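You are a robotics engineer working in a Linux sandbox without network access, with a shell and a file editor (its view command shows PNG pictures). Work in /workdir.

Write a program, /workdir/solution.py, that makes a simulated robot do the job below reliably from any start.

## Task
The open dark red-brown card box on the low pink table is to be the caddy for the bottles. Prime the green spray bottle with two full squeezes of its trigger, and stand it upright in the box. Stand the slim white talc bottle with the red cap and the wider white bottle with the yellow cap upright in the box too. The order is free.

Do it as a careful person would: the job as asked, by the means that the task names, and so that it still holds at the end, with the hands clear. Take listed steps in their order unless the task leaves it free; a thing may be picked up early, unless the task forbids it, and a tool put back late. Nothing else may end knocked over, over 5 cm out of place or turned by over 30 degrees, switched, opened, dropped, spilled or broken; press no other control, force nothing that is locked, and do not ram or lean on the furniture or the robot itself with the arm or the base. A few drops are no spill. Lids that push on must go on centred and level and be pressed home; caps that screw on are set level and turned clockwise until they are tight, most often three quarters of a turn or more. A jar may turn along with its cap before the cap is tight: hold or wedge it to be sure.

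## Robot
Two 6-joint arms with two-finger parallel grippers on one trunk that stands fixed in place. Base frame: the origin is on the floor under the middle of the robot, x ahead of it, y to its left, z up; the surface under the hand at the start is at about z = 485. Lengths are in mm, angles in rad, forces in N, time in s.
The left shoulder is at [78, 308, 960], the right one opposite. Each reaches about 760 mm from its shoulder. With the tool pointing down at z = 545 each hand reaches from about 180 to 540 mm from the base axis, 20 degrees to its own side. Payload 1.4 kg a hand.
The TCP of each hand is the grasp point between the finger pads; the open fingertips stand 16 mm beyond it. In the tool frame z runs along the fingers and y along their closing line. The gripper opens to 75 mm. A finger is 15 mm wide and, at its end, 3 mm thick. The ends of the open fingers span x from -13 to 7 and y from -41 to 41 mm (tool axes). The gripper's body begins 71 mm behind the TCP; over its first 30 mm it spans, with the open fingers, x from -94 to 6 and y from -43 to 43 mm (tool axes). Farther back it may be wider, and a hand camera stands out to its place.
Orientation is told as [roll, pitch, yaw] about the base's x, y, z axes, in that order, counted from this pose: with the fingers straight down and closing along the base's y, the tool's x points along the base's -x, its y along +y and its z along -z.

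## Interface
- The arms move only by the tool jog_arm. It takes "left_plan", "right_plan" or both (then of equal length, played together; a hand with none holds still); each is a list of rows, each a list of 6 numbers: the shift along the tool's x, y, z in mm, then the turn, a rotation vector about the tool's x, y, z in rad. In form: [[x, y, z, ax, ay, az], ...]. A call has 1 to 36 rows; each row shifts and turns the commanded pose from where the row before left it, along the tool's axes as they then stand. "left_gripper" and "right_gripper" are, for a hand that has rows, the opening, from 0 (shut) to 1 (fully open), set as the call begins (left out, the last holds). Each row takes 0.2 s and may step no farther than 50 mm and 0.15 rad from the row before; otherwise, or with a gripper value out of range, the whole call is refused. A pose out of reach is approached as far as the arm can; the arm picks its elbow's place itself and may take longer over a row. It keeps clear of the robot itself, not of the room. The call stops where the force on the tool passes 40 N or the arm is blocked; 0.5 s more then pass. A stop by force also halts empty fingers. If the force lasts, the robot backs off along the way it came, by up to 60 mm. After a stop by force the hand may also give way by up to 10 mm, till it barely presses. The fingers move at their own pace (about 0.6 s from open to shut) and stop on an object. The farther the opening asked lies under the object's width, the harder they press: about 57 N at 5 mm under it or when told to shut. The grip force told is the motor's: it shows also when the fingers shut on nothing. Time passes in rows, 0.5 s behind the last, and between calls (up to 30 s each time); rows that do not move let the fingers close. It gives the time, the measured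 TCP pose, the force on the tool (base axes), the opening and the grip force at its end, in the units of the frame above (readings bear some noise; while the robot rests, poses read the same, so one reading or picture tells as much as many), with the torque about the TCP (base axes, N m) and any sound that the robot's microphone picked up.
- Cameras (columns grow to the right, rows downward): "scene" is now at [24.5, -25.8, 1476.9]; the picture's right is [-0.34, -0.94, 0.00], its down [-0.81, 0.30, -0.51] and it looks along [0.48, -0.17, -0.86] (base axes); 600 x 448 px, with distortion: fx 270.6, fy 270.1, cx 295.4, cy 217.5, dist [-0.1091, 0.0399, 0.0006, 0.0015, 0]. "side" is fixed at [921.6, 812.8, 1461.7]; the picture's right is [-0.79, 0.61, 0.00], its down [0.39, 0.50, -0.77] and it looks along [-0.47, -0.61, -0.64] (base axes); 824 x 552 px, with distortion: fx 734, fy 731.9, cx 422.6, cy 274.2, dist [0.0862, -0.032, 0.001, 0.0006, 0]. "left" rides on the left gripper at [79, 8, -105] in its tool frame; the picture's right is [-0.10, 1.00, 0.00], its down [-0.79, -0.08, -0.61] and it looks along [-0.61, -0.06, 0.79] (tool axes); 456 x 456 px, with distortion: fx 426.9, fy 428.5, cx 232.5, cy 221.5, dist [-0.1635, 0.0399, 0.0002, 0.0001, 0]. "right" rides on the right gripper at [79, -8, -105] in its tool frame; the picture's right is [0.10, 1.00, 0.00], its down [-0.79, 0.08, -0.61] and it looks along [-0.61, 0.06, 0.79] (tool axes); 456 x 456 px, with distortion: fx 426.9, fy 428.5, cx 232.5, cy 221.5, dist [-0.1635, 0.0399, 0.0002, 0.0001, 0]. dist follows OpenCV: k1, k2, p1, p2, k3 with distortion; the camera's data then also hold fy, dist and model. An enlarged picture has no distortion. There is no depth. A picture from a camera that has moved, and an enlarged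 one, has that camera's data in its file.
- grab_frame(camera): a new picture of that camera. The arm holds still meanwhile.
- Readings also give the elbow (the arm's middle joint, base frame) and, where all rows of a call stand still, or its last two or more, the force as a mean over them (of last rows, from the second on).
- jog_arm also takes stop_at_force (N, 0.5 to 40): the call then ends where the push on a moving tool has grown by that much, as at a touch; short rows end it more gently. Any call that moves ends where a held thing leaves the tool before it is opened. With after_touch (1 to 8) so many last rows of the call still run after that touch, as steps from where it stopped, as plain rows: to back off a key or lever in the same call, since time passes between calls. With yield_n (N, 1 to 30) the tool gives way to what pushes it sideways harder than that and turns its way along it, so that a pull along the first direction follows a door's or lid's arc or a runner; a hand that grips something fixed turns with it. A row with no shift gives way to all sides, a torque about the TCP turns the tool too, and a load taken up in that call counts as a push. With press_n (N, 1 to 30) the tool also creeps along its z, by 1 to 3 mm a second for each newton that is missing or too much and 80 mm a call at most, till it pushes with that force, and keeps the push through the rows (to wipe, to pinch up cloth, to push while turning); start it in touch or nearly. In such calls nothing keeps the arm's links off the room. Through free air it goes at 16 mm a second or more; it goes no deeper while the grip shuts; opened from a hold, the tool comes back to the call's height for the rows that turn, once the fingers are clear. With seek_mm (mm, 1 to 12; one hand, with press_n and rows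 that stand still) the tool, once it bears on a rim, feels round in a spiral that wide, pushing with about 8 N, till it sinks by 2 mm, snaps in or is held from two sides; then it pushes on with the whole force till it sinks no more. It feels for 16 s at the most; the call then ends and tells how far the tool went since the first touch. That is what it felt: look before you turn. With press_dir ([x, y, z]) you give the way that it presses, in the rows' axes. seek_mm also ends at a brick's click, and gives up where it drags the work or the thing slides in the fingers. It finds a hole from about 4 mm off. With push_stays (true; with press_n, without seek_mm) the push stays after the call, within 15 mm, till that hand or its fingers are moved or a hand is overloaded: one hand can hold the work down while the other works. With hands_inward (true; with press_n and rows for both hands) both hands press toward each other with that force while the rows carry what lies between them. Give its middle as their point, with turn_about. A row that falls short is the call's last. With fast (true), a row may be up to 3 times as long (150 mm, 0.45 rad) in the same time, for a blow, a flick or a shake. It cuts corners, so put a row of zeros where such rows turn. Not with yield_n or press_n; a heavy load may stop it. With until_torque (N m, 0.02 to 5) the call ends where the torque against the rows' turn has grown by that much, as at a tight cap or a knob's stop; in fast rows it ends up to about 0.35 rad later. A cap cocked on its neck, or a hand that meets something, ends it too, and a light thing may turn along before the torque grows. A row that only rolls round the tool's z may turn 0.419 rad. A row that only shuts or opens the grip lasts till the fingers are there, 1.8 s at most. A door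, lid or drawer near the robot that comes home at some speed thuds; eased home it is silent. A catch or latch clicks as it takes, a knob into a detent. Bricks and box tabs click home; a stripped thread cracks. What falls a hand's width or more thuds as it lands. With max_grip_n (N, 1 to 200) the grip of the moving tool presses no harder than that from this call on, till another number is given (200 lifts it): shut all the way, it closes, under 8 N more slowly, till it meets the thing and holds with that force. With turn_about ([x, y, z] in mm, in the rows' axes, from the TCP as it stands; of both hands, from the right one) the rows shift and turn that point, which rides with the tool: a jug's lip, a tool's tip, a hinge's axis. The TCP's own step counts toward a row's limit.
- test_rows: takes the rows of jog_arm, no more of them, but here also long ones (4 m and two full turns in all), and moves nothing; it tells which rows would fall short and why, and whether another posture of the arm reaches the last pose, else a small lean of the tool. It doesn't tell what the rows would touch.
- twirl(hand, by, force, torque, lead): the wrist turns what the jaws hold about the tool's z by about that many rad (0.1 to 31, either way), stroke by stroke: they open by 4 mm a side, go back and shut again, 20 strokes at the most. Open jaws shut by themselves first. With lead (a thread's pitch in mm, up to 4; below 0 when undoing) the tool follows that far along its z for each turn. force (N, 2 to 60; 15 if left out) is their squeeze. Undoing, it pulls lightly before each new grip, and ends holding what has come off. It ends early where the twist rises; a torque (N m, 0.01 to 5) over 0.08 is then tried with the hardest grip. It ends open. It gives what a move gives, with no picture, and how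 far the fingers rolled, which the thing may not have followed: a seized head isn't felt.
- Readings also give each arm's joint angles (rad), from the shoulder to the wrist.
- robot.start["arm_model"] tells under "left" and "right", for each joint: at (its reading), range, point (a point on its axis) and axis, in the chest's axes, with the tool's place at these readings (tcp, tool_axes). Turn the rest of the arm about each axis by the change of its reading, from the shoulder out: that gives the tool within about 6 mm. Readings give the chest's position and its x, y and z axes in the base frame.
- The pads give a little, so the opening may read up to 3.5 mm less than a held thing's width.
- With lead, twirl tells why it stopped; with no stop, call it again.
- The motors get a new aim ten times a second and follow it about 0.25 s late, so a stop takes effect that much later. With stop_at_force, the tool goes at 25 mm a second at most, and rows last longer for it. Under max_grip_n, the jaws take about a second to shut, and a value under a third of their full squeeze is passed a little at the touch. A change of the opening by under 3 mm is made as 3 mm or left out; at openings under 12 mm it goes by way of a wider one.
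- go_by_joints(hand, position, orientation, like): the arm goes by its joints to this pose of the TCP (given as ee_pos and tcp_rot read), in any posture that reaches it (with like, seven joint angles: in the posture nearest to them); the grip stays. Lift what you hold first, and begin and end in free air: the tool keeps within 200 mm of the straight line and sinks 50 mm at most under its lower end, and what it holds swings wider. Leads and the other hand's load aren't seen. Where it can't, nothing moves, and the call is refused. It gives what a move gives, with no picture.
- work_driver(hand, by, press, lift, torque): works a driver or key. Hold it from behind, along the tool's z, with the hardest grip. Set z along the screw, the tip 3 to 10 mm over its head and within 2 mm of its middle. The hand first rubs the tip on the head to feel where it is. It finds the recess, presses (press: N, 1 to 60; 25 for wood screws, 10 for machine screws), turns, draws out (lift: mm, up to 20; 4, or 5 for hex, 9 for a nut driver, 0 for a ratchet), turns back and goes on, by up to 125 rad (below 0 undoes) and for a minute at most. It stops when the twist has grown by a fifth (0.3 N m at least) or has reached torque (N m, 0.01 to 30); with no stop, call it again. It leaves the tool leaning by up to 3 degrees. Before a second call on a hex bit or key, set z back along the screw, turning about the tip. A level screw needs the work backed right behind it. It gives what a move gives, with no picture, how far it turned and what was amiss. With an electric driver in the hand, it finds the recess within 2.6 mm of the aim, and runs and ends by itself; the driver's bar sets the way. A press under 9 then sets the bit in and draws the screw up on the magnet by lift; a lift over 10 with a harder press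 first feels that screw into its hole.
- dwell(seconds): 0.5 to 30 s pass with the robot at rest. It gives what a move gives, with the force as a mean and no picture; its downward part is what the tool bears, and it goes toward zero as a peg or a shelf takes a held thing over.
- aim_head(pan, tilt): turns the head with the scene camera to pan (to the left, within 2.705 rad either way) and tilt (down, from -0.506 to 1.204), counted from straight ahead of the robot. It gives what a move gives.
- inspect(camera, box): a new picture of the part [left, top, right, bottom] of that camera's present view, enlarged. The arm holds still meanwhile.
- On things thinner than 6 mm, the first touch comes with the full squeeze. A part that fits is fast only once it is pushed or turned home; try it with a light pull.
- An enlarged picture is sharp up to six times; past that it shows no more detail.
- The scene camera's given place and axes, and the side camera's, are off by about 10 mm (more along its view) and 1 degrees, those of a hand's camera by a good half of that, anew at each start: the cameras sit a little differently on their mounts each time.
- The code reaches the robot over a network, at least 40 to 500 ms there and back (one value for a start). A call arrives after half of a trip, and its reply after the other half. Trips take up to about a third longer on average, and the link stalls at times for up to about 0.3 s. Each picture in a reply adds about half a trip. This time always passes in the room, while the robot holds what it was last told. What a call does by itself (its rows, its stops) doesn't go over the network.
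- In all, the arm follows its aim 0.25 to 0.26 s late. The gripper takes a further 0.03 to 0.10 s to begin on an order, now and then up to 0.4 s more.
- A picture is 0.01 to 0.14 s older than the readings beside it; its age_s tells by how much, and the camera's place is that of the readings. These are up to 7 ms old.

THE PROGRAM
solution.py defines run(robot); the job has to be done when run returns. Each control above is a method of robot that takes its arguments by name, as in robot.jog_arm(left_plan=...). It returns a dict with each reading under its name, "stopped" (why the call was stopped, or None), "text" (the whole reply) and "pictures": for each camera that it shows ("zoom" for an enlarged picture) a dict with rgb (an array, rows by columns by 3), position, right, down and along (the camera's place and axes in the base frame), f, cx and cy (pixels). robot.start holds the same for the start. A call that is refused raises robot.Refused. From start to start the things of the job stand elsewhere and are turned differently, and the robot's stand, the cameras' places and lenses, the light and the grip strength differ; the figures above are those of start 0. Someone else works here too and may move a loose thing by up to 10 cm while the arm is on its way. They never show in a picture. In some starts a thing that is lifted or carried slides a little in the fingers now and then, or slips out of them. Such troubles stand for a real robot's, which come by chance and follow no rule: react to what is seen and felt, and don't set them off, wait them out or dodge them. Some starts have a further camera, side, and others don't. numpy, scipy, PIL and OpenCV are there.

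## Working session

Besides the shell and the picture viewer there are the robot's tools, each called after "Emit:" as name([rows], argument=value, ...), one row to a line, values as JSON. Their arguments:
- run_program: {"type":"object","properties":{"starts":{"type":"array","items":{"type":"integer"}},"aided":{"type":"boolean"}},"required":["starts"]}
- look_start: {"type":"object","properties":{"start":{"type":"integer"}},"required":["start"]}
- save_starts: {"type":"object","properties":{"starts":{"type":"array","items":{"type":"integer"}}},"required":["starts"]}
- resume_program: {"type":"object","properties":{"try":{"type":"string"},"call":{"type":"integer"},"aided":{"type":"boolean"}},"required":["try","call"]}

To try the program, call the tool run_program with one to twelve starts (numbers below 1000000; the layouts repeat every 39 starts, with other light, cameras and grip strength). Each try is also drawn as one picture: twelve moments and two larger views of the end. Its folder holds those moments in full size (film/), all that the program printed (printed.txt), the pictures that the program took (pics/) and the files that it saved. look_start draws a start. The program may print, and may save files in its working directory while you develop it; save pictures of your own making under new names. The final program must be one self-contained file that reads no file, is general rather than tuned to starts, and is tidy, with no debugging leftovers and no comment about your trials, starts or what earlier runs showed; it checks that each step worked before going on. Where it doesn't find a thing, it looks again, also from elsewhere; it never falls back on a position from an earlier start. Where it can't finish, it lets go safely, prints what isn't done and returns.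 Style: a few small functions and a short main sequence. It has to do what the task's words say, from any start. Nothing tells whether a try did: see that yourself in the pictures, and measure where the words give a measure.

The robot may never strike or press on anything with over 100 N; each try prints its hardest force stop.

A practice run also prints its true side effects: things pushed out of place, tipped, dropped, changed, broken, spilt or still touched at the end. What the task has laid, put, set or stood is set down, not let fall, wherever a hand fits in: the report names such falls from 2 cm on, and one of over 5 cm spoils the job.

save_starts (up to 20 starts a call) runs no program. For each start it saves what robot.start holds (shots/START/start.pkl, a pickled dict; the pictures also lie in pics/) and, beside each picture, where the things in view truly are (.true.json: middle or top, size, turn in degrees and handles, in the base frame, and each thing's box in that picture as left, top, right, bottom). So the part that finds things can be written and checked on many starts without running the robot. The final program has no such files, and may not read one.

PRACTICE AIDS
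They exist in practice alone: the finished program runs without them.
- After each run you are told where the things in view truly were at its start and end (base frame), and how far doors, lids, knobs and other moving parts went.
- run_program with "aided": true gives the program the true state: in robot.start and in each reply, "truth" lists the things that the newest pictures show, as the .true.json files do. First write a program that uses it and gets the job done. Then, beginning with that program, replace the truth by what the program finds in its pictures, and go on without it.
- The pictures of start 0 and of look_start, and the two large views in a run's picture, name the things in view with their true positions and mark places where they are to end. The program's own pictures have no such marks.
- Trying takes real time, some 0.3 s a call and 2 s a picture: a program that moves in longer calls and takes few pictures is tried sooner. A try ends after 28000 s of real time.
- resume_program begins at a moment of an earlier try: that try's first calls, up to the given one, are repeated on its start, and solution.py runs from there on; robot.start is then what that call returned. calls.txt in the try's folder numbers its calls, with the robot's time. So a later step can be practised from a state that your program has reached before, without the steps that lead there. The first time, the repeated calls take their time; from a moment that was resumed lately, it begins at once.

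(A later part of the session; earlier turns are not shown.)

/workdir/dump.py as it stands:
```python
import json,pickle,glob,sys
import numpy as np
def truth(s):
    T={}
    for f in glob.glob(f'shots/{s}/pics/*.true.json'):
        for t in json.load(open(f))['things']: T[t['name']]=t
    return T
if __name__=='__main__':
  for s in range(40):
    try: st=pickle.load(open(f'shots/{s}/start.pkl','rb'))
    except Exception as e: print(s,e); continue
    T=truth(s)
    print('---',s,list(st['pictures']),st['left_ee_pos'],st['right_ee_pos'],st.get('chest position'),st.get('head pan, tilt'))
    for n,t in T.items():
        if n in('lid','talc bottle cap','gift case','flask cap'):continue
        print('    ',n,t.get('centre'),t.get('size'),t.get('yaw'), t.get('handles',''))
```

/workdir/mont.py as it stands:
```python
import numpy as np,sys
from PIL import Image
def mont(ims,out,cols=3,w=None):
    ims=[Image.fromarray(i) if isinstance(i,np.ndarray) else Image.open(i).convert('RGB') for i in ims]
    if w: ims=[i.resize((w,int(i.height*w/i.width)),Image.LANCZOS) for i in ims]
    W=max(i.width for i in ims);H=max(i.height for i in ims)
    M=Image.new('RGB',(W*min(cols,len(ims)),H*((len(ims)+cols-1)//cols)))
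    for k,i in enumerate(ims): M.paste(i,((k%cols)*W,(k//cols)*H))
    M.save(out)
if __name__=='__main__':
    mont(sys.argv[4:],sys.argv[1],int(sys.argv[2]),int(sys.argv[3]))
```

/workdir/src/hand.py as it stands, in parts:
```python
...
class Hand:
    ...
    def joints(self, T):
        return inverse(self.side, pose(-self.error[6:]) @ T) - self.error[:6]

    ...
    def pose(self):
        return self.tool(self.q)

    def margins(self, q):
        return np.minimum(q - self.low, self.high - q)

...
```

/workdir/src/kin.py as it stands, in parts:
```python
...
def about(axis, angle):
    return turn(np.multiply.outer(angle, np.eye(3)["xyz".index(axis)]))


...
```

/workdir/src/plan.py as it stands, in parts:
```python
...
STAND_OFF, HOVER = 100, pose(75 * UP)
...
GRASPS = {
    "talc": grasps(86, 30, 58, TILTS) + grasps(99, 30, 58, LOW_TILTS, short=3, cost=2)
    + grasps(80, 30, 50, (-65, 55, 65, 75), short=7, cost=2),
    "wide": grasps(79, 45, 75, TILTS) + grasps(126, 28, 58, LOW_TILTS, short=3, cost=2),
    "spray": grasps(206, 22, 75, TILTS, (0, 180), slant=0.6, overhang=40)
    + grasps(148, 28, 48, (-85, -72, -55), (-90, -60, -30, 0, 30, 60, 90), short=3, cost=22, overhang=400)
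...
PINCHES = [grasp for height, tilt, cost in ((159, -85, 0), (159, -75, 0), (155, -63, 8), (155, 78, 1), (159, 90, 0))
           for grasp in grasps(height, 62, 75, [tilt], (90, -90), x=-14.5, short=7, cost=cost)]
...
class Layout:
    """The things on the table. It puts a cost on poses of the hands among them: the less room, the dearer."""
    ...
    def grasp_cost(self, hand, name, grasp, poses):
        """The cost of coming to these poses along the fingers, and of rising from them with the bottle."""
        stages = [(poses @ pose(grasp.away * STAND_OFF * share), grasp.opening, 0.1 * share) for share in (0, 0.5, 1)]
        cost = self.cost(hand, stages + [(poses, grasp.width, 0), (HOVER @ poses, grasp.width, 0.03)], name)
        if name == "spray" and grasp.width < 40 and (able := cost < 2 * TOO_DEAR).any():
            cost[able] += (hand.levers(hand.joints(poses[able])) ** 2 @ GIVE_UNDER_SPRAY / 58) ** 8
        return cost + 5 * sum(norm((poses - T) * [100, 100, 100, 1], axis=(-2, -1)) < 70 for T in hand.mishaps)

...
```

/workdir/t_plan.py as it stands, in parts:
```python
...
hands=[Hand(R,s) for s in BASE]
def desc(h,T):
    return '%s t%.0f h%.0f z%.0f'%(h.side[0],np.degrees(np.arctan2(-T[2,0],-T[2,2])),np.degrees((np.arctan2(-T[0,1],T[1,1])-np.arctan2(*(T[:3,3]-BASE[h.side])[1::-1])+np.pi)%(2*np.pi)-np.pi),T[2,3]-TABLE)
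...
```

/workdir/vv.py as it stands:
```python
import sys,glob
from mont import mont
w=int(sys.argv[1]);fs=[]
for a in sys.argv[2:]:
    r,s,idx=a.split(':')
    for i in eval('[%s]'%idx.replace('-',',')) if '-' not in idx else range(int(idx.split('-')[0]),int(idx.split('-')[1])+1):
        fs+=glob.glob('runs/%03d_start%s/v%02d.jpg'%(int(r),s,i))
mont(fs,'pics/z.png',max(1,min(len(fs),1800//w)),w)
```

```bash
cd /workdir; export OMP_NUM_THREADS=1; cat > t_marg.py <<'E'
from t_plan import *
def show(s,side,E,n_pkl,grasp,spin=0):
    h=hands[side];h.error=np.r_[np.radians(E[:6]),E[6:]]
    pic,vp,name,T0,S,gap,load,hid=pickle.load(open(n_pkl,'rb'))
    L=Layout(hands,{'spray':T0},[T0[:2,3],(300,-350),(550,-290)],125)
    for dy in range(-12,13,3):
        P=T0@pose(rotation=about('z',np.radians(dy+spin)))@grasp.pose
        st=[P@pose(grasp.away*STAND_OFF*sh) for sh in (0,.5,1)]+[HOVER@P]
        print(dy,desc(h,P),'c %.0f'%L.grasp_cost(h,'spray',grasp,P[None])[0],*[np.array2string(h.margins(h.joints(p))[2:],precision=2) for p in st])
for g in PINCHES[6:8]: show(140,1,[-0.2,-0.5,-0.3,0.6,-0.6,-0.5,21.2,-5.1,0.4],'runs/033_start140/s51.pkl',g);print()
for g in PINCHES[6:8]: show(190,0,[-0.5,-0.3,-0.4,1.2,1.6,1.,-11.1,-2.2,-1.8],'runs/033_start190/s39.pkl',g);print()
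for g in GRASPS['spray'][10:22:11]: show(251,1,[-1.,-0.2,-0.3,1.5,-1.,-3.7,23.,7.3,-1.6],'runs/033_start251/s47.pkl',g,-44);print()
E
python t_marg.py
```

```text
-12 r t78 h41 z152 c 1 [1.14 0.09 0.56 1.74] [0.99 0.07 0.45 1.66] [0.87 0.13 0.34 1.53] [0.93 0.17 0.56 1.74]
-9 r t78 h44 z152 c 1 [1.16 0.15 0.5  1.7 ] [1.02 0.16 0.39 1.6 ] [0.92 0.28 0.28 1.44] [0.96 0.23 0.5  1.7 ]
-6 r t78 h47 z152 c 0 [1.19 0.23 0.44 1.65] [1.06 0.28 0.33 1.53] [0.97 0.47 0.23 1.32] [0.99 0.31 0.44 1.65]
-3 r t78 h50 z152 c 0 [1.22 0.31 0.38 1.59] [1.1  0.42 0.28 1.44] [1.04 0.71 0.18 1.16] [1.02 0.4  0.38 1.59]
0 r t78 h54 z152 c 0 [1.25 0.42 0.33 1.52] [1.16 0.59 0.23 1.33] [1.14 1.   0.15 0.97] [1.06 0.5  0.33 1.52]
3 r t78 h57 z152 c 1 [1.21 0.54 0.28 1.43] [1.22 0.8  0.19 1.18] [1.23 1.35 0.13 0.74] [1.1  0.63 0.28 1.43]
6 r t78 h60 z152 c 1 [1.17 0.7  0.23 1.32] [1.19 1.07 0.15 1.  ] [1.06 1.25 0.12 0.48] [1.15 0.79 0.23 1.32]
9 r t78 h63 z152 c 1 [1.11 0.9  0.19 1.18] [1.07 1.39 0.13 0.77] [0.86 0.88 0.12 0.22] [1.22 0.99 0.19 1.18]
12 r t78 h66 z152 c 1 [1.03 1.15 0.15 1.01] [0.9  1.22 0.12 0.52] [0.62 0.53 0.14 0.  ] [1.19 1.24 0.15 1.01]

-12 r t78 h-140 z152 c 10001 [-0.25 -0.83  1.   -1.02] [-0.25 -0.87  1.04 -1.03] [-0.25 -0.9   1.07 -1.04] [-0.25 -0.94  1.   -1.02]
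-9 r t78 h-137 z152 c 10001 [-0.25 -0.83  0.96 -1.01] [-0.25 -0.86  1.   -1.02] [-0.25 -0.9   1.03 -1.03] [-0.25 -0.93  0.96 -1.01]
-6 r t78 h-134 z152 c 10001 [-0.25 -0.82  0.92 -1.  ] [-0.25 -0.86  0.96 -1.01] [-0.25 -0.89  1.   -1.02] [-0.25 -0.92  0.92 -1.  ]
-3 r t78 h-131 z152 c 10001 [-0.25 -0.81  0.88 -0.99] [-0.25 -0.85  0.93 -1.  ] [-0.25 -0.88  0.97 -1.01] [-0.25 -0.91  0.88 -0.99]
0 r t78 h-128 z152 c 10001 [-0.25 -0.8   0.84 -0.98] [-0.25 -0.84  0.89 -0.99] [-0.25 -0.87  0.93 -1.  ] [-0.25 -0.91  0.84 -0.98]
3 r t78 h-125 z152 c 10001 [-0.25 -0.79  0.8  -0.96] [-0.25 -0.83  0.85 -0.98] [-0.25 -0.87  0.9  -0.99] [-0.25 -0.89  0.8  -0.96]
6 r t78 h-122 z152 c 10001 [-0.25 -0.77  0.76 -0.95] [-0.25 -0.82  0.81 -0.96] [-0.25 -0.86  0.86 -0.98] [-0.25 -0.88  0.76 -0.95]
9 r t78 h-119 z152 c 10001 [-0.25 -0.76  0.72 -0.93] [-0.25 -0.81  0.77 -0.95] [-0.25 -0.85  0.82 -0.97] [-0.25 -0.87  0.72 -0.93]
12 r t78 h-116 z152 c 10001 [-0.25 -0.74  0.68 -0.91] [-0.25 -0.79  0.74 -0.94] [-0.25 -0.83  0.79 -0.96] [-0.25 -0.86  0.68 -0.91]

-12 l t78 h-170 z152 c 10001 [-0.25 -0.9   1.33 -1.09] [-0.25 -0.93  1.34 -1.09] [-0.25 -0.95  1.35 -1.09] [-0.25 -0.99  1.33 -1.09]
-9 l t78 h-167 z152 c 10001 [-0.25 -0.9   1.29 -1.08] [-0.25 -0.93  1.3  -1.08] [-0.25 -0.95  1.31 -1.08] [-0.25 -0.99  1.29 -1.08]
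-6 l t78 h-164 z152 c 10001 [-0.25 -0.9   1.25 -1.07] [-0.25 -0.92  1.27 -1.07] [-0.25 -0.95  1.28 -1.07] [-0.25 -0.99  1.25 -1.07]
-3 l t78 h-161 z152 c 10001 [-0.25 -0.89  1.21 -1.06] [-0.25 -0.92  1.23 -1.06] [-0.25 -0.95  1.24 -1.07] [-0.25 -0.98  1.21 -1.06]
0 l t78 h-158 z152 c 10001 [-0.25 -0.89  1.17 -1.05] [-0.25 -0.92  1.19 -1.05] [-0.25 -0.94  1.21 -1.06] [-0.25 -0.98  1.17 -1.05]
3 l t78 h-155 z152 c 10001 [-0.25 -0.89  1.13 -1.04] [-0.25 -0.92  1.15 -1.05] [-0.25 -0.94  1.17 -1.05] [-0.25 -0.98  1.13 -1.04]
6 l t78 h-152 z152 c 10001 [-0.25 -0.88  1.09 -1.03] [-0.25 -0.91  1.11 -1.04] [-0.25 -0.94  1.13 -1.04] [-0.25 -0.97  1.09 -1.03]
9 l t78 h-149 z152 c 10001 [-0.25 -0.88  1.05 -1.02] [-0.25 -0.91  1.08 -1.03] [-0.25 -0.93  1.1  -1.03] [-0.25 -0.97  1.05 -1.02]
12 l t78 h-146 z152 c 10001 [-0.25 -0.88  1.01 -1.01] [-0.25 -0.9   1.04 -1.02] [-0.25 -0.93  1.06 -1.02] [-0.25 -0.97  1.01 -1.01]

-12 l t78 h10 z152 c 10000 [1.09 0.16 1.29 1.94] [ 1.15 -0.03  1.26  1.94] [ 0.93 -0.2   1.22  1.93] [1.19 0.21 1.29 1.94]
-9 l t78 h13 z152 c 10000 [1.07 0.17 1.22 1.93] [ 1.17 -0.01  1.18  1.92] [ 0.95 -0.18  1.14  1.91] [1.21 0.23 1.22 1.93]
-6 l t78 h16 z152 c 10000 [1.06 0.19 1.15 1.91] [1.19 0.02 1.11 1.9 ] [ 0.97 -0.14  1.05  1.89] [1.23 0.25 1.15 1.91]
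-3 l t78 h20 z152 c 1146 [1.04 0.22 1.09 1.89] [1.21 0.05 1.03 1.88] [ 1.   -0.1   0.97  1.86] [1.25 0.27 1.09 1.89]
0 l t78 h23 z152 c 3 [1.01 0.24 1.02 1.88] [1.24 0.09 0.96 1.86] [ 1.03 -0.05  0.89  1.84] [1.23 0.3  1.02 1.88]
3 l t78 h26 z152 c 1 [0.99 0.28 0.95 1.86] [1.23 0.13 0.89 1.84] [1.07 0.01 0.81 1.81] [1.2  0.33 0.95 1.86]
6 l t78 h29 z152 c 0 [0.96 0.31 0.89 1.84] [1.2  0.18 0.82 1.81] [1.11 0.07 0.74 1.78] [1.18 0.36 0.89 1.84]
9 l t78 h32 z152 c 0 [0.92 0.35 0.82 1.82] [1.16 0.23 0.75 1.79] [1.15 0.14 0.67 1.75] [1.14 0.4  0.82 1.82]
12 l t78 h35 z152 c 0 [0.89 0.4  0.76 1.79] [1.12 0.29 0.69 1.76] [1.2  0.21 0.6  1.71] [1.11 0.44 0.76 1.79]

-12 r t70 h-154 z201 c 10001 [-0.25 -0.84  1.16 -1.06] [-0.25 -0.84  1.18 -1.07] [-0.25 -0.84  1.2  -1.08] [-0.25 -0.93  1.16 -1.06]
-9 r t70 h-151 z201 c 10001 [-0.25 -0.84  1.12 -1.05] [-0.25 -0.84  1.14 -1.06] [-0.25 -0.84  1.16 -1.07] [-0.25 -0.92  1.12 -1.05]
-6 r t70 h-148 z201 c 10001 [-0.25 -0.83  1.08 -1.03] [-0.25 -0.83  1.1  -1.04] [-0.25 -0.83  1.13 -1.05] [-0.25 -0.92  1.08 -1.03]
-3 r t70 h-145 z201 c 10001 [-0.25 -0.82  1.03 -1.01] [-0.25 -0.82  1.06 -1.02] [-0.25 -0.83  1.09 -1.03] [-0.25 -0.91  1.03 -1.01]
0 r t70 h-142 z201 c 10001 [-0.25 -0.81  0.99 -0.99] [-0.25 -0.82  1.03 -1.  ] [-0.25 -0.82  1.06 -1.02] [-0.25 -0.9   0.99 -0.99]
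3 r t70 h-139 z201 c 10001 [-0.25 -0.8   0.95 -0.97] [-0.25 -0.81  0.99 -0.99] [-0.25 -0.81  1.02 -1.  ] [-0.25 -0.89  0.95 -0.97]
6 r t70 h-136 z201 c 10001 [-0.25 -0.79  0.91 -0.95] [-0.25 -0.8   0.95 -0.97] [-0.25 -0.8   0.98 -0.98] [-0.25 -0.88  0.91 -0.95]
9 r t70 h-133 z201 c 10001 [-0.25 -0.78  0.87 -0.92] [-0.25 -0.78  0.91 -0.95] [-0.25 -0.79  0.95 -0.97] [-0.25 -0.87  0.87 -0.92]
12 r t70 h-130 z201 c 10001 [-0.25 -0.76  0.83 -0.9 ] [-0.25 -0.77  0.87 -0.92] [-0.25 -0.78  0.91 -0.95] [-0.25 -0.85  0.83 -0.9 ]

-12 r t70 h26 z201 c 3 [0.45 0.97 0.95 1.86] [0.82 0.74 0.89 1.83] [1.08 0.57 0.82 1.79] [0.62 1.04 0.95 1.86]
-9 r t70 h29 z201 c 2 [0.4  1.02 0.89 1.83] [0.77 0.79 0.83 1.8 ] [1.02 0.64 0.76 1.75] [0.57 1.08 0.89 1.83]
-6 r t70 h32 z201 c 2 [0.34 1.07 0.83 1.8 ] [0.72 0.85 0.77 1.76] [0.96 0.71 0.69 1.71] [0.53 1.12 0.83 1.8 ]
-3 r t70 h35 z201 c 3 [0.27 1.13 0.77 1.76] [0.65 0.92 0.71 1.72] [0.89 0.8  0.63 1.66] [0.47 1.18 0.77 1.76]
0 r t70 h38 z201 c 4 [0.18 1.21 0.72 1.73] [0.58 1.   0.65 1.67] [0.81 0.9  0.57 1.6 ] [0.4  1.24 0.72 1.73]
3 r t70 h41 z201 c 26 [0.06 1.31 0.67 1.68] [0.49 1.1  0.6  1.62] [0.72 1.02 0.52 1.54] [0.32 1.32 0.67 1.68]
6 r t70 h44 z201 c 10000 [-0.23  1.48  0.61  1.64] [0.39 1.21 0.54 1.57] [0.61 1.15 0.47 1.47] [0.22 1.41 0.61 1.64]
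9 r t70 h47 z201 c 10000 [-0.25  1.42  0.56  1.59] [0.25 1.34 0.49 1.5 ] [0.47 1.31 0.42 1.39] [0.08 1.45 0.56 1.59]
12 r t70 h50 z201 c 10000 [-0.25  1.37  0.52  1.53] [0.04 1.46 0.45 1.43] [0.29 1.48 0.38 1.29] [-0.25  1.23  0.52  1.53]
```

```bash
cd /workdir; sed -n '/^ 258 /,/^ 392 /p' runs/033_start251/log.txt | cut -c1-230; awk '$1>=268 && $1<=296' runs/033_start251/lead.txt
```

```text
 258   516  sight 70 r spray  q 0.63 m 0.3 s 1.1 [ 0.8  0.5 -0.5] [-0.7  0.5 -0. ] E [-2.4  0.3 -0.6  0.9 -0.5 -5.3] [16.  18.7  1.6] err [32.5 -3.9] yaw -2
 258   516 pin 71 spray (array([665.,  52.]), 'err [32.5 -3.9] yaw -2')
 258   516 map 72 |box [ 711. -158.] err [29.8 -6.8] yaw -1 |spray [665.  52.] err [32.5 -3.9] yaw -2 |posy [ 438. -288.] err [19.4 -8.6] |wide [ 732. -215.] err [ 35.6 -11. ] |talc [ 659. -167.] err [32.5 -8.1]
 258   516 STEP 2s stow spray r t67 h-9 z147 askew 0
 258   516   way r None r t30 h-60 z218 [512. -43.] room [92, 81, 102]  0.1s
 260   525  sight 73 r box  q 0.89 m 0.1 s 1.0 [-1.5  2.6 -0.8] [0.1 0.  0.4] E [-2.5  0.3 -0.6  1.  -0.6 -5.2] [17.5 18.   2. ] err [29.6 -6.6] yaw -1
 260   525   way r None r t30 h-1 z241 [572.   2.] room [101, 67, 69]  0.1s
 262   529  sight 74 r spray  q 0.55 m 1.5 s 1.2 [ 3.  -2.5  1. ] [-1.   0.4  1.5] E [-2.4  0.4 -0.6  0.9 -0.5 -4.7] [15.3 19.2  1.3] err [33.  -4.2] yaw -1
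 262   529   way r None r t67 h-9 z186 [577.  15.] room [70, 53, 59]  0.1s
 265   533  sight 75 r spray  q 0.53 m 0.7 s 1.7 [-0.6  1.9  1.1] [-0.4 -0.9  1.3] E [-2.5  0.4 -0.6  1.2 -0.8 -4. ] [16.2 19.3  1.9] err [32.9 -4. ] yaw 0
 269   537  sight 76 r spray  q 0.66 m 0.4 s 1.8 [ 0.6 -2.4  1.1] [ 0.2 -0.1  0.9] E [-2.5  0.4 -0.5  1.2 -1.  -3.9] [15.8 22.1  1.7] err [32.8 -4.7] yaw 1
 270   539  at [ 0.6  0.6 -0.3]
 273   541  grip 31.9 54.3 trig -0.0
 275   549 STOPPED stopped in row 22 (right hand): the arm was blocked; the commanded pose is now the measure [('left', [300.1, 430.2, 916.9], 75.0), ('right', [600.8, 39.8, 651.8], 31.9)] []
 276   551 TROUBLE the right arm was stopped: stopped in row 22 (right hand): the arm was blocked; the commanded pose is now the measured one
 278   553  grip 31.9 53.6 trig -0.0
 281   560  hold 80 spray q 0.55 m 1.4 [-0.1  0.3 -1.7] [-0.  -8.9 -0.1] gap 31.9
 281   560   way r spray r t69 h-31 z222 [599.  27.] room [56, 56, 71] lean 11 foot 75 1.5s
 294   580  lower r t69 h-31 z147 75/-2 64/-2 54/-2 40/-2 33/-1 24/-1 14/-1 8/-2 4/-3 3/-1 1/-2 1/-3 -> 1 xy [1.6 1. ] gap 31.7
 295   580  lean z 1 -1 deg
 295   580 ABS spray r t69 h-31 z147 [ 4.2 -2.7]
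 301   591  sight 82 r spray  q 0.50 m 4.8 s 1.9 [4.8 3.7 0.3] [-0.9  0.1 11.1] E [-2.6  0.5 -0.4  1.5 -2.6 -2.2] [11.2 25.8  1.4] err [26.  -7.3] yaw 5
 301   591   way r None r t-0 h24 z435 [ 330. -420.] room [46, 67, 89]  0.1s
 305   600   way r None r t20 h-21 z286 [477.   6.] room [92, 72, 88]  0.1s
 309   607  sight 83 r spray  q 0.59 m 0.9 s 1.2 [ 0.2 -8.5 -3.7] [-1.6  0.5 -0.3] E [-2.7  0.4 -0.7  0.9 -1.7 -2.5] [10.  23.3  1.5] err [31.3 -4.4] yaw -4
 309   607 pin 84 spray (array([610.,  29.]), 'err [31.3 -4.4] yaw -4')
 309   607 map 85 |box [ 711. -157.] err [29.8 -6.5] yaw -1 |posy [ 438. -287.] err [19.3 -8.3] |wide [ 731. -215.] err [ 34.9 -10.7] |talc [ 658. -167.] err [32.5 -8. ] |spray [610.  29.] err [31.3 -4.4] yaw -4
 309   607 STEP 2s shift spray r t40 h31 z203 askew -28
 309   607   way r None r t20 h-20 z294 [493.   1.] room [87, 86, 90]  0.1s
 311   614  sight 86 r spray  q 0.59 m 0.3 s 1.1 [ 0.8 -3.4  0.6] [-0.5  0.3 -0.3] E [-2.7  0.4 -0.6  0.6 -1.5 -2.7] [ 8.9 24.   1. ] err [31.4 -4.6] yaw -4
 311   614   way r None r t40 h37 z241 [557. -72.] room [87, 49, 19]  0.1s
 314   619  sight 87 r spray  q 0.65 m 1.8 s 2.1 [-0.1  5.  -3.6] [ 0.8 -0.5  0.7] E [-2.8  0.3 -0.6  0.7 -1.7 -2.5] [ 8.4 22.   4. ] err [31.6 -3.9] yaw -4
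 318   624  sight 88 r spray  q 0.65 m 1.9 s 1.5 [-2.7  4.9  1.7] [ 1.4 -0.7  0.5] E [-2.9  0.3 -0.5  1.1 -2.1 -2.6] [11.1 21.8  4.8] err [30.8 -3.1] yaw -3
 320   626  at [-0.3 -0.4 -0. ]
 323   629  grip 23.9 53.9 trig -0.0
 326   636   way r spray r t40 h-3 z278 [556.  26.] room [71, 68, 71] lean 2 foot 75 1.9s
 328   642  hold 91 spray q 0.68 m 6.5 [-0.5 -0.1  5.8] [ 0.2 -0.7 -0.3] gap 23.9
 339   653  lower r t40 h-3 z199 63/-4 54/-3 43/-3 32/-2 23/-3 14/-2 7/-0 8/-2 7/-2 -> 7 xy [3.3 1.5] gap 23.9
 340   653  lean z 0 0 deg
 340   653 ABS spray r t40 h-3 z199 [-5.2 -2.2]
 344   660  sight 93 r spray  q 0.59 m 0.8 s 2.3 [4.  0.3 4. ] [ 1.2 -0.6  0.5] E [-3.   0.4 -0.5  1.8 -2.2 -3. ] [11.  23.9  4.2] err [31.7 -8.3] yaw -5
 344   660   way r None r t-0 h24 z435 [ 330. -420.] room [67, 69, 85]  0.1s
 348   668 map 94 |box [ 711. -158.] err [29.8 -6.6] yaw -1 |posy [ 439. -287.] err [19.6 -8.4] |wide [ 731. -215.] err [ 35.4 -10.8] |talc [ 659. -167.] err [32.6 -8.1] |spray [556.  33.] err [27.  -1.7] yaw -2
 348   668 STEP 1s stow spray r t60 h0 z202 askew 0
 348   668   way r None r t20 h-63 z325 [484. -27.] room [85, 70, 85]  0.1s
 350   674  sight 95 r box  q 0.87 m 3.0 s 1.2 [ -8.  -18.8   2.1] [-0.8 -0.3 -2.5] E [-2.7  0.4 -0.5  1.2 -1.1 -4.2] [17.4 25.9  4.9] err [29.5 -7.5] yaw -2
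 350   674   way r None r t10 h-5 z312 [479. -12.] room [86, 71, 71]  0.1s
 352   677  sight 96 r spray  q 0.40 m 1.5 s 1.1 [0.4 1.  6.4] [-0.   0.1 -0.2] E [-2.7  0.6 -0.3  1.  -1.4 -4.2] [17.5 26.3  2.1] err [26.8 -1.7] yaw -2
 352   677   way r None r t60 h-0 z200 [457. -33.] room [66, 64, 50]  0.1s
 357   685  sight 97 r spray  q 0.67 m 8.0 s 2.0 [17.3  8.8 -2.8] [ 0.8 -1.  -3.5] E [-2.3  1.   0.7  0.2 -0.7 -4.7] [11.7 16.8  9.4] err [28.2 -0.4] yaw -5
 361   690  sight 98 r spray  q 0.65 m 1.7 s 1.4 [-2.4 -0.5 -0. ] [ 1.1  0.2 -2. ] E [-2.3  0.9  0.7  0.3 -0.4 -5.4] [14.2 16.8  9.7] err [27.7 -0.8] yaw -6
 362   692  at [0.3 0.2 0.4]
 365   694  grip 23.9 54.1 trig -0.0
 367   699   way r spray r t60 h-37 z280 [ 717. -138.] room [60, 63, 17] lean 4 foot 125 1.7s
 371   708  hold 101 spray q 0.66 m 1.0 [ 2.6 -1.3  2.1] [-0.   0.7 -0.1] gap 23.8
 371   708  sight 102 r box UNSEEN q 0.00 m 0.0 s 12.5 [0. 0. 0.] [0. 0. 0.] E [-2.3  0.9  0.7  0.3 -0.4 -5.4] [14.2 16.8  9.7] err [29.5 -7.5] yaw -2
 382   718  lower r t59 h-36 z202 60/-4 52/-0 43/-3 31/-2 23/-5 11/-0 8/-0 7/-3 5/-5 -> 5 xy [1.5 0.4] gap 23.8
 383   718  lean z 9 0 deg
 383   718 ABS spray r t59 h-36 z202 [ 7.7 14.1]
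 387   726  sight 104 r spray  q 0.57 m 3.0 s 2.0 [ 6.   5.6 -0.4] [-1.5 -1.3  0.9] E [-2.6  0.9  0.6  0.7  0.  -5.1] [11.6 16.  11.1] err [ 26.3 -20.7] yaw -2
 387   726   way r None r t-0 h24 z435 [ 330. -420.] room [73, 77, 87]  0.1s
 392   735 map 105 |box [ 711. -158.] err [29.6 -6.6] yaw -2 |posy [ 439. -288.] err [19.9 -8.9] |wide [ 731. -215.] err [ 35.1 -10.9] |talc [ 659. -167.] err [32.9 -8.1] |spray [ 732. -125.] err [35.4 -9.8] yaw -2
268 r 14 q [0.6, 1.46, 1.3, -0.8, -0.13, 0.13] lead [0, 10, -4, 2, 5, -4] miss [ 1.3  0.  -0.2]
270 r 14 q [0.58, 1.66, 0.9, -0.61, -0.09, 0.11] lead [-3, 10, -4, 4, 5, -4] miss [ 0.6  0.6 -0.3]
279 r 14 q [0.58, 1.33, 1.28, -0.46, -0.09, 0.11] lead [0, -56, -44, -76, -4, -2] miss [18.8 -0.5  1.2]
280 r 14 q [0.58, 1.3, 1.26, -0.45, -0.09, 0.11] lead [-1, -53, -41, -85, -4, -2] miss [-2.9  0.3 -0.3]
282 r 40 q [0.71, 1.26, 1.46, -0.7, -0.59, 0.35] lead [0, -54, -29, -109, -27, -7] miss [1.2 1.5 1.1]
283 r 14 q [0.71, 1.27, 1.46, -0.74, -0.6, 0.35] lead [-1, -31, -38, -104, -22, -6] miss [-11.5   2.3  -1.8]
284 r 14 q [0.71, 1.29, 1.46, -0.74, -0.6, 0.35] lead [1, -32, -46, -91, -22, -6] miss [ 1.3 -1.9 -0.2]
285 r 14 q [0.71, 1.33, 1.43, -0.74, -0.6, 0.35] lead [0, -31, -46, -93, -22, -5] miss [ 0.1 -0.1 -0.4]
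286 r 14 q [0.71, 1.37, 1.4, -0.75, -0.6, 0.34] lead [-1, -38, -43, -98, -20, -2] miss [ 4.2 -0.4 -0.1]
287 r 14 q [0.71, 1.41, 1.36, -0.76, -0.6, 0.35] lead [-1, -37, -32, -104, -22, -2] miss [-4.2  2.   1.4]
288 r 14 q [0.71, 1.43, 1.36, -0.77, -0.6, 0.35] lead [0, -32, -42, -96, -24, -2] miss [-0.7 -0.6 -0.8]
289 r 14 q [0.71, 1.46, 1.33, -0.78, -0.6, 0.35] lead [0, -30, -48, -92, -25, -4] miss [ 0.4 -0.3 -0.8]
290 r 14 q [0.72, 1.48, 1.31, -0.77, -0.6, 0.35] lead [-3, -31, -51, -94, -26, -6] miss [ 2.8  0.6 -1.3]
291 r 14 q [0.71, 1.5, 1.29, -0.78, -0.6, 0.34] lead [-2, -32, -52, -91, -24, -4] miss [-0.2 -0.5  0.1]
292 r 14 q [0.71, 1.51, 1.27, -0.78, -0.6, 0.35] lead [-3, -31, -46, -90, -22, -3] miss [-3.   1.7  0.6]
293 r 14 q [0.71, 1.52, 1.27, -0.77, -0.6, 0.35] lead [-4, -29, -40, -91, -19, -1] miss [-2.9  0.6  0.9]
294 r 14 q [0.71, 1.52, 1.27, -0.78, -0.6, 0.35] lead [-3, -21, -45, -89, -19, 1] miss [-4.6  1.  -0. ]
```

```bash
cd /workdir; sed -n '/^  2[0-9] /,/^  6[0-9] /p' runs/033_start147/log.txt | cut -c1-250 | head -40; grep -v "^$" runs/033_start147/printed.txt | head; ls runs/033_start147 | grep -v -E "pkl|jpg"; ls runs | tail -15
```

```text
  20    47 pin 2 flask False
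  20    47   way r None r t-30 h-11 z395 [ 241. -314.] room [79, 60, 60]  0.1s
  22    49   way r None r t-30 h-21 z369 [ 234. -233.] room [60, 57, 65]  0.2s
  25    52  sight 3 r flask UNSEEN q 0.26 m 1.1 s 1.0 [20.7  1.7 -1.1] [-0.2  0.2  3.2] E [-0.2  0.5  0.3 -2.1 -2.1  1.8] [-17.8 -10.3  -3.3] err [  2.2 -42.8]
  25    52 pin 4 flask False
  25    52   way r None r t10 h80 z360 [315. -89.] room [64, 49, 83]  0.1s
  27    59 pin 4 flask False
  27    59 map 5 |talc [309.  26.] err [26.3 -5.1] |wide [421. -34.] err [27.4 -6.5] |box [ 648. -168.] err [ 33.2 -11.3] yaw -2 |spray [581.  65.] err [29.7 -5.4] yaw -0 |posy [ 386. -246.] err [22.6 -8.6]
  27    59 STEP 81s stow talc r t40 h17 z83
  27    59   way r None r t10 h-36 z285 [ 504. -130.] room [84, 73, 61]  0.1s
  30    98  sight 6 r box  q 0.67 m 2.5 s 0.6 [-0.2 -1.5  3.6] [-0.3 -0.9 -0.4] E [-0.2  0.6  0.5 -1.7 -1.5  1.8] [-12.1 -11.2  -2.9] err [ 31.9 -11.3] yaw -2
  30    98   way r None r t-0 h25 z214 [299. -11.] room [61, 68, 65]  0.2s
  35   108  sight 7 r talc UNSEEN q 0.62 m 44.7 s 1.1 [-30.9  25.1 -11.7] [ 1.9 -5.   1.8] E [-0.2  0.6  0.5 -1.7 -1.5  1.8] [-12.1 -11.2  -2.9] err [26.3 -5.1]
  35   108 TROUBLE the talc bottle isn't where it was
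  35   108   way r None r t-0 h24 z435 [ 330. -420.] room [67, 65, 99]  0.1s
  40   117   way r None r t20 h-52 z185 [ 542. -107.] room [100, 67, 54]  0.2s
  45   128  sight 8 r box  q 0.61 m 0.4 s 0.6 [ 3.   0.4 -3.9] [ 0.2  0.3 -1.3] E [-0.1  0.4  0.4 -1.8 -1.7  1.1] [-17.8 -13.3  -2.1] err [ 32.5 -10.8] yaw -1
  45   128   way r None r t-0 h7 z199 [288.  -0.] room [48, 60, 62]  0.2s
  51   138  sight 9 r talc  q 0.65 m 19.2 s 1.0 [  1.1   6.9 -14.4] [ 1.  -5.2  2. ] E [-0.2  0.   0.4  0.2  0.1  1.7] [-11.2 -14.5   7. ] err [-17.4  15.1]
  51   138 pin 10 talc (array([266.,  46.]), 'err [-17.4  15.1]')
  51   138 map 11 |talc [266.  46.] err [-17.4  15.1] |wide [421. -34.] err [27.3 -6.4] |box [ 647. -168.] err [ 32.5 -10.8] yaw -1 |spray [581.  65.] err [29.6 -5.3] yaw -1 |posy [ 386. -246.] err [22.6 -8.7]
  51   138 STEP 83s stow wide r t40 h-18 z76
  51   138   way r None r t20 h-52 z185 [ 542. -107.] room [62, 66, 54]  0.2s
  55   177  sight 12 r box  q 0.60 m 3.8 s 0.6 [-9.7  3.   3.4] [ 0.6  1.2 -0.2] E [-0.1  0.3  0.5 -0.9 -0.9  1.6] [ -8.8 -14.7   3.6] err [ 32.  -10.7] yaw -2
  55   177   way r None r t-0 h42 z238 [411. -72.] room [56, 57, 78]  0.2s
  59   186  sight 13 r wide  q 0.72 m 29.9 s 0.9 [-27.8  13.2  -2. ] [ 1.3 -4.6  0.7] E [-0.6  0.4  0.3  0.2 -1.3  2.1] [ 16.5 -17.4   5.8] err [23.  -4.6]
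  59   186   way r None r t40 h-22 z152 [352. -54.] room [79, 62, 24]  0.2s
  63   195  sight 14 r wide  q 0.72 m 15.1 s 1.2 [-12.5  -1.   20.4] [ 3.  -2.5 -0.1] E [-1.   0.5 -1.   3.8 -1.1  1.6] [ 29.  -10.5  -7.2] err [21.2 -4.6]
Trouble: the talc bottle isn't where it was
Trouble: the spray bottle is out of reach that way
calls.txt
film
film.png
lead.txt
log.txt
pics
printed.txt
solution.py
032_start163
032_start173
032_start184
033_start140
033_start147
033_start158
033_start166
033_start179
033_start185
033_start186
033_start190
033_start192
033_start193
033_start194
033_start251
```

```bash
cd /workdir; grep -E "sight|way r|ABS" runs/033_start147/log.txt | grep -v "way l" | sed -E 's/room.*//' | cut -c1-200 | head -90
```

```text
   3     8   way r None r t-0 h24 z435 [ 330. -420.] 
  10    24  sight 1 l box  q 0.63 m 2.9 s 0.8 [-21.1 -10.4   4.2] [-2.4  0.7 -3.6] E [ 0.1 -0.  -0.1  0.8  3.2 -1. ] [  9.  -11.6   0.3] err [ 32.  -11.3] yaw -2
  13    33   way r None r t20 h-52 z185 [ 542. -107.] 
  16    40  sight 2 r box  q 0.59 m 4.2 s 0.6 [ 6.5 22.1  2.5] [0.8 2.3 2.4] E [-0.2  0.5  0.3 -2.1 -2.1  1.8] [-17.8 -10.3  -3.3] err [ 33.2 -11.3] yaw -2
  16    40   way r None r t-30 h-50 z395 [ 266. -227.] 
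  20    47   way r None r t-30 h-11 z395 [ 241. -314.] 
  22    49   way r None r t-30 h-21 z369 [ 234. -233.] 
  25    52  sight 3 r flask UNSEEN q 0.26 m 1.1 s 1.0 [20.7  1.7 -1.1] [-0.2  0.2  3.2] E [-0.2  0.5  0.3 -2.1 -2.1  1.8] [-17.8 -10.3  -3.3] err [  2.2 -42.8]
  25    52   way r None r t10 h80 z360 [315. -89.] 
  27    59   way r None r t10 h-36 z285 [ 504. -130.] 
  30    98  sight 6 r box  q 0.67 m 2.5 s 0.6 [-0.2 -1.5  3.6] [-0.3 -0.9 -0.4] E [-0.2  0.6  0.5 -1.7 -1.5  1.8] [-12.1 -11.2  -2.9] err [ 31.9 -11.3] yaw -2
  30    98   way r None r t-0 h25 z214 [299. -11.] 
  35   108  sight 7 r talc UNSEEN q 0.62 m 44.7 s 1.1 [-30.9  25.1 -11.7] [ 1.9 -5.   1.8] E [-0.2  0.6  0.5 -1.7 -1.5  1.8] [-12.1 -11.2  -2.9] err [26.3 -5.1]
  35   108   way r None r t-0 h24 z435 [ 330. -420.] 
  40   117   way r None r t20 h-52 z185 [ 542. -107.] 
  45   128  sight 8 r box  q 0.61 m 0.4 s 0.6 [ 3.   0.4 -3.9] [ 0.2  0.3 -1.3] E [-0.1  0.4  0.4 -1.8 -1.7  1.1] [-17.8 -13.3  -2.1] err [ 32.5 -10.8] yaw -1
  45   128   way r None r t-0 h7 z199 [288.  -0.] 
  51   138  sight 9 r talc  q 0.65 m 19.2 s 1.0 [  1.1   6.9 -14.4] [ 1.  -5.2  2. ] E [-0.2  0.   0.4  0.2  0.1  1.7] [-11.2 -14.5   7. ] err [-17.4  15.1]
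  51   138   way r None r t20 h-52 z185 [ 542. -107.] 
  55   177  sight 12 r box  q 0.60 m 3.8 s 0.6 [-9.7  3.   3.4] [ 0.6  1.2 -0.2] E [-0.1  0.3  0.5 -0.9 -0.9  1.6] [ -8.8 -14.7   3.6] err [ 32.  -10.7] yaw -2
  55   177   way r None r t-0 h42 z238 [411. -72.] 
  59   186  sight 13 r wide  q 0.72 m 29.9 s 0.9 [-27.8  13.2  -2. ] [ 1.3 -4.6  0.7] E [-0.6  0.4  0.3  0.2 -1.3  2.1] [ 16.5 -17.4   5.8] err [23.  -4.6]
  59   186   way r None r t40 h-22 z152 [352. -54.] 
  63   195  sight 14 r wide  q 0.72 m 15.1 s 1.2 [-12.5  -1.   20.4] [ 3.  -2.5 -0.1] E [-1.   0.5 -1.   3.8 -1.1  1.6] [ 29.  -10.5  -7.2] err [21.2 -4.6]
  66   198  sight 15 r wide  q 0.71 m 1.4 s 1.2 [ 0.4 -2.2  0.1] [ 1.  -1.2  0.2] E [-1.1  0.6 -0.9  4.1 -1.1  1.6] [30.3 -6.9 -5.8] err [21.2 -5.4]
  74   210   way r wide r t40 h-46 z154 [ 599. -196.] 
  78   218  sight 19 r box  q 0.98 m 0.1 s 9.6 [ 0.8 -0.2  0.6] [-0.1 -0.   0.4] E [-1.1  0.6 -0.8  4.2 -1.   1.8] [30.  -6.4 -5.8] err [ 32.  -10.7] yaw -1
  90   230 ABS wide r t40 h-45 z79 [11.1  3.9]
  94   237  sight 21 r wide  q 0.73 m 2.6 s 1.6 [2.3 3.8 3.3] [ 0.6 -0.3 -5.9] E [-1.1  0.7 -0.8  4.1 -0.9  1.4] [30.6 -8.7 -7.6] err [ 21.1 -14.7]
  94   237   way r None r t-0 h24 z435 [ 330. -420.] 
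  98   247   way r None r t20 h-69 z185 [561. -82.] 
 101   265  sight 23 r box  q 0.56 m 8.6 s 0.5 [  4.9 -15.8  -9.9] [-1.2 -1.1 -1.9] E [-0.8 -0.  -1.3  5.4  0.8  0.6] [30.5 -6.6 -2.8] err [ 32.5 -11.8] yaw -1
 101   265   way r None r t-10 h23 z218 [306.  14.] 
 105   275  sight 24 r talc  q 0.66 m 7.5 s 0.6 [-15.1  13.8  -4.9] [-0.7 -0.2 -0.8] E [-0.7 -0.2 -1.1  5.5  0.3  0.4] [ 42.3 -16.6   0.6] err [24.2 -3.4]
 105   275   way r None r t40 h97 z159 [359. -16.] 
 109   284  sight 25 r talc  q 0.55 m 5.5 s 1.6 [  5.4 -10.5   6.5] [-1.  -1.6  0.1] E [-0.8 -0.1 -1.1  5.7  1.   0.3] [40.3 -8.2 -5.7] err [24.8 -4.8]
 113   289  sight 26 r talc  q 0.70 m 0.8 s 1.4 [-1.4  1.7  1.6] [-0.5 -0.8 -0. ] E [-0.8 -0.  -1.1  5.9  1.3  0.3] [42.1 -9.8 -7.3] err [24.3 -4.3]
 119   298   way r talc r t40 h-43 z162 [ 596. -120.] 
 124   314  sight 30 r box  q 0.52 m 0.2 s 1.9 [ 0.3  2.8 -1.2] [-0.2  0.3  0.4] E [-1.  -0.1 -1.2  5.7  1.2  0.5] [ 40.  -11.2  -7.1] err [ 32.7 -11.5] yaw -1
 138   329 ABS talc r t40 h-43 z90 [ 9.3 -2.6]
 143   337  sight 32 r talc  q 0.82 m 3.6 s 1.8 [ 0.6 -7.5  3.7] [ 1.2  1.  -0.5] E [-0.9 -0.  -1.2  5.8  1.   0.4] [ 39.4  -9.5 -10.1] err [22.5 -3.7]
 143   337   way r None r t-0 h24 z435 [ 330. -420.] 
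 150   355  sight 34 l spray  q 0.60 m 7.0 s 1.1 [-10.4   4.9   2.1] [ 2.4 -1.8 -0.7] E [ 0.3  0.2 -0.   0.2  2.  -0.6] [18.  -9.3  0.4] err [28.1 -4.8] yaw -1
 153   360  sight 35 l spray  q 0.67 m 2.1 s 1.6 [ 1.8  0.6 -0.7] [ 2.1 -0.3  0.1] E [ 0.3  0.2  0.  -0.   1.3 -1.1] [17.3 -5.9  0.5] err [28.3 -5.2] yaw -1
 156   364  sight 36 l spray  q 0.64 m 2.4 s 1.1 [-5.3 -1.6 -0.1] [ 1.7  0.8 -0.2] E [ 0.4  0.1 -0.  -0.5  1.  -1.2] [18.6 -3.  -1.1] err [27.3 -5.8] yaw -1
 178   393 ABS spray l t30 h27 z203 [ 6.8 -7.7]
 182   402  sight 41 l spray  q 0.64 m 1.8 s 1.7 [ 5.  -6.5  4.3] [-0.4  0.6  0.9] E [ 0.4  0.2  0.1 -0.5  1.1 -1.2] [17.5 -1.6 -3.1] err [26.6 -4.9] yaw 1
 186   410   way r None r t10 h-2 z312 [504. -27.] 
 189   419  sight 43 r spray  q 0.62 m 0.7 s 1.2 [-4.5  3.4 -1.1] [ 0.9 -0.1  0.7] E [-1.  -0.  -1.2  5.9  0.6  0.7] [42.1 -9.  -9.1] err [29.7 -6.7] yaw -1
 189   419   way r None r t78 h66 z172 [569. -86.] 
 193   431  sight 44 r spray  q 0.43 m 2.1 s 1.8 [ 1.9  0.8 -2.4] [-1.5 -1.3  0.9] E [-1.2 -0.  -1.2  6.1  1.2  1.2] [42.7 -8.9 -8.1] err [29.7 -6.7] yaw -0
 196   435  sight 45 r spray  q 0.50 m 0.3 s 1.8 [-1.1 -0.6 -1.9] [0.1 0.2 0. ] E [-1.2 -0.1 -1.2  6.   1.2  1.3] [42.8 -8.7 -7.3] err [29.5 -6.7] yaw -0
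 205   448  sight 48 r spray  q 0.48 m 2.0 s 1.9 [-1.2 -4.7  0.4] [-0.2  0.2  7.5] E [-1.3 -0.1 -1.2  5.9  1.1  1.2] [42.2 -7.2 -7.7] err [32.7 -9.4] yaw 1
 205   448   way r None r t-0 h24 z435 [ 330. -420.] 
 210   463   way r None r t10 h-60 z366 [469. -65.] 
 212   468  sight 49 r box  q 0.65 m 3.0 s 1.1 [ 10.   -4.6 -12.1] [ 0.3  1.6 -0.7] E [-0.9 -0.6 -1.4  5.5  0.1  1.2] [19.6 -3.8 -5.8] err [ 33.3 -11.1] yaw -1
 212   468   way r None r t10 h-2 z353 [475. -42.] 
 215   474  sight 50 r spray  q 0.61 m 3.0 s 1.3 [-4.1 -2.7  8.6] [ 1.1 -1.7 -0.1] E [-0.8 -0.2 -1.3  6.2 -0.3  1.6] [22.8  1.5 -7.6] err [14.6  1.3] yaw -3
 215   474   way r None r t-0 h-19 z378 [ 505. -150.] 
 218   480  sight 52 r talc  q 0.81 m 2.6 s 1.4 [-21.3   1.1   2.7] [-1.6  0.6 -1.8] E [-0.9 -0.1 -1.2  5.5  0.2  1.4] [22.9 -1.8 -9.3] err [19.2 -7.8]
 218   480   way r None r t10 h-3 z312 [484. -20.] 
 220   487  sight 55 r spray  q 0.61 m 0.7 s 1.0 [0.3 0.  1.9] [ 0.6 -0.9  0.7] E [-0.9 -0.  -1.2  5.9  0.2  1.8] [25.   0.8 -9.5] err [14.5  1.2] yaw -2
 220   487   way r None r t50 h-36 z220 [449.  18.] 
 224   494  sight 56 r spray  q 0.61 m 2.3 s 2.0 [-1.9  3.5 -0.1] [ 1.8  1.5 -1. ] E [-1.  -0.  -1.2  5.9 -0.4  0.5] [ 24.5   1.2 -10.7] err [14.4  1.4] yaw -3
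 227   498  sight 57 r spray  q 0.66 m 0.8 s 1.0 [ 1.2 -1.2  0.7] [ 1.  -0.8  0.1] E [-1.   0.  -1.2  6.2 -0.4  0.4] [ 24.8   3.8 -10. ] err [14.5  0.9] yaw -3
 234   510   way r spray r t50 h58 z277 [581.  20.] 
 252   534 ABS spray r t49 h59 z208 [ 16.9 -13.1]
 256   542  sight 62 r spray  q 0.53 m 3.6 s 1.9 [-1.1 -1.4 -6.4] [-3.   1.7 -1. ] E [-1.5 -0.  -1.3  5.4  1.1 -0.6] [ 21.3   3.3 -10.4] err [15.7 -2. ] yaw -2
 256   542   way r None r t-0 h24 z435 [ 330. -420.] 
 263   561  sight 64 l spray  q 0.58 m 2.4 s 1.2 [-2.4  1.8 -0.9] [ 0.3 -1.3 -2.1] E [ 0.6  0.2  0.1 -0.3  0.9 -1.7] [19.8 -4.4 -1.8] err [30.1 -6.6] yaw 1
 266   566  sight 65 l spray  q 0.52 m 2.2 s 1.7 [-11.8   4.4   4.8] [-0.1  0.3 -3.6] E [ 0.7  0.2 -0.3  0.4  0.8 -1.8] [22.8 -5.7 -5.8] err [22.2 -4.2] yaw -3
 269   570  sight 66 l spray  q 0.54 m 0.1 s 2.0 [1.5 2.2 0.2] [-0.3  0.  -0.6] E [ 0.7  0.2 -0.3  0.5  0.8 -1.7] [22.3 -6.6 -5.8] err [23.1 -2.6] yaw -4
 284   597   way r None r t30 h-67 z247 [414. -33.] 
 287   605  sight 70 r box  q 0.69 m 6.4 s 1.2 [-15.   14.1  -4.8] [ 0.6 -0.4  1. ] E [-1.7  0.  -1.2  6.   0.9 -0.7] [36.6 -3.2 -5.4] err [ 30.3 -10. ] yaw -0
 287   605   way r None r t20 h-19 z294 [478. -18.] 
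 289   609  sight 71 r spray  q 0.64 m 0.7 s 1.2 [ 0.9 -0.8  1.4] [ 0.6 -0.6  1.1] E [-1.7  0.1 -1.2  6.2  0.8 -0.4] [37.3 -0.2 -5.3] err [31.7 -7.2] yaw 3
 289   609   way r None r t60 h69 z200 [ 594. -103.] 
 293   619  sight 72 r spray  q 0.57 m 5.9 s 1.8 [-2.2 -6.2  2.3] [ 1.2 -0.5 -4. ] E [-0.9 -0.  -1.1  6.6  0.4 -0.5] [44.  -0.2 -6.1] err [30.9 -7.9] yaw -0
 297   624  sight 73 r spray  q 0.51 m 1.1 s 1.3 [-0.1  4.6  1.6] [ 0.8 -0.5  1.2] E [-1.1  0.  -1.   6.8  0.  -0.3] [44.1 -1.1 -5.9] err [30.9 -7.1] yaw 0
 305   637   way r spray r t60 h-39 z281 [ 674. -152.] 
 310   652  sight 77 r box UNSEEN q 0.00 m 0.0 s 13.9 [0. 0. 0.] [0. 0. 0.] E [-1.1  0.  -1.   6.8  0.  -0.3] [44.1 -1.1 -5.9] err [ 30.3 -10. ] yaw -0
 320   662 ABS spray r t60 h-39 z206 [ 3.6 -1.5]
 324   670  sight 79 r spray  q 0.61 m 1.7 s 2.0 [1.7 6.6 2.8] [-1.7  0.6  0.4] E [-1.2  0.  -1.   6.4  0.4  0.4] [42.8 -4.8 -7.8] err [24.7 -8.7] yaw -1
 324   670   way r None r t-0 h24 z435 [ 330. -420.] 
```

```bash
cd /workdir; python vv.py 456 033:147:2,6,8,23,49,70
```

```text
(no output)
```

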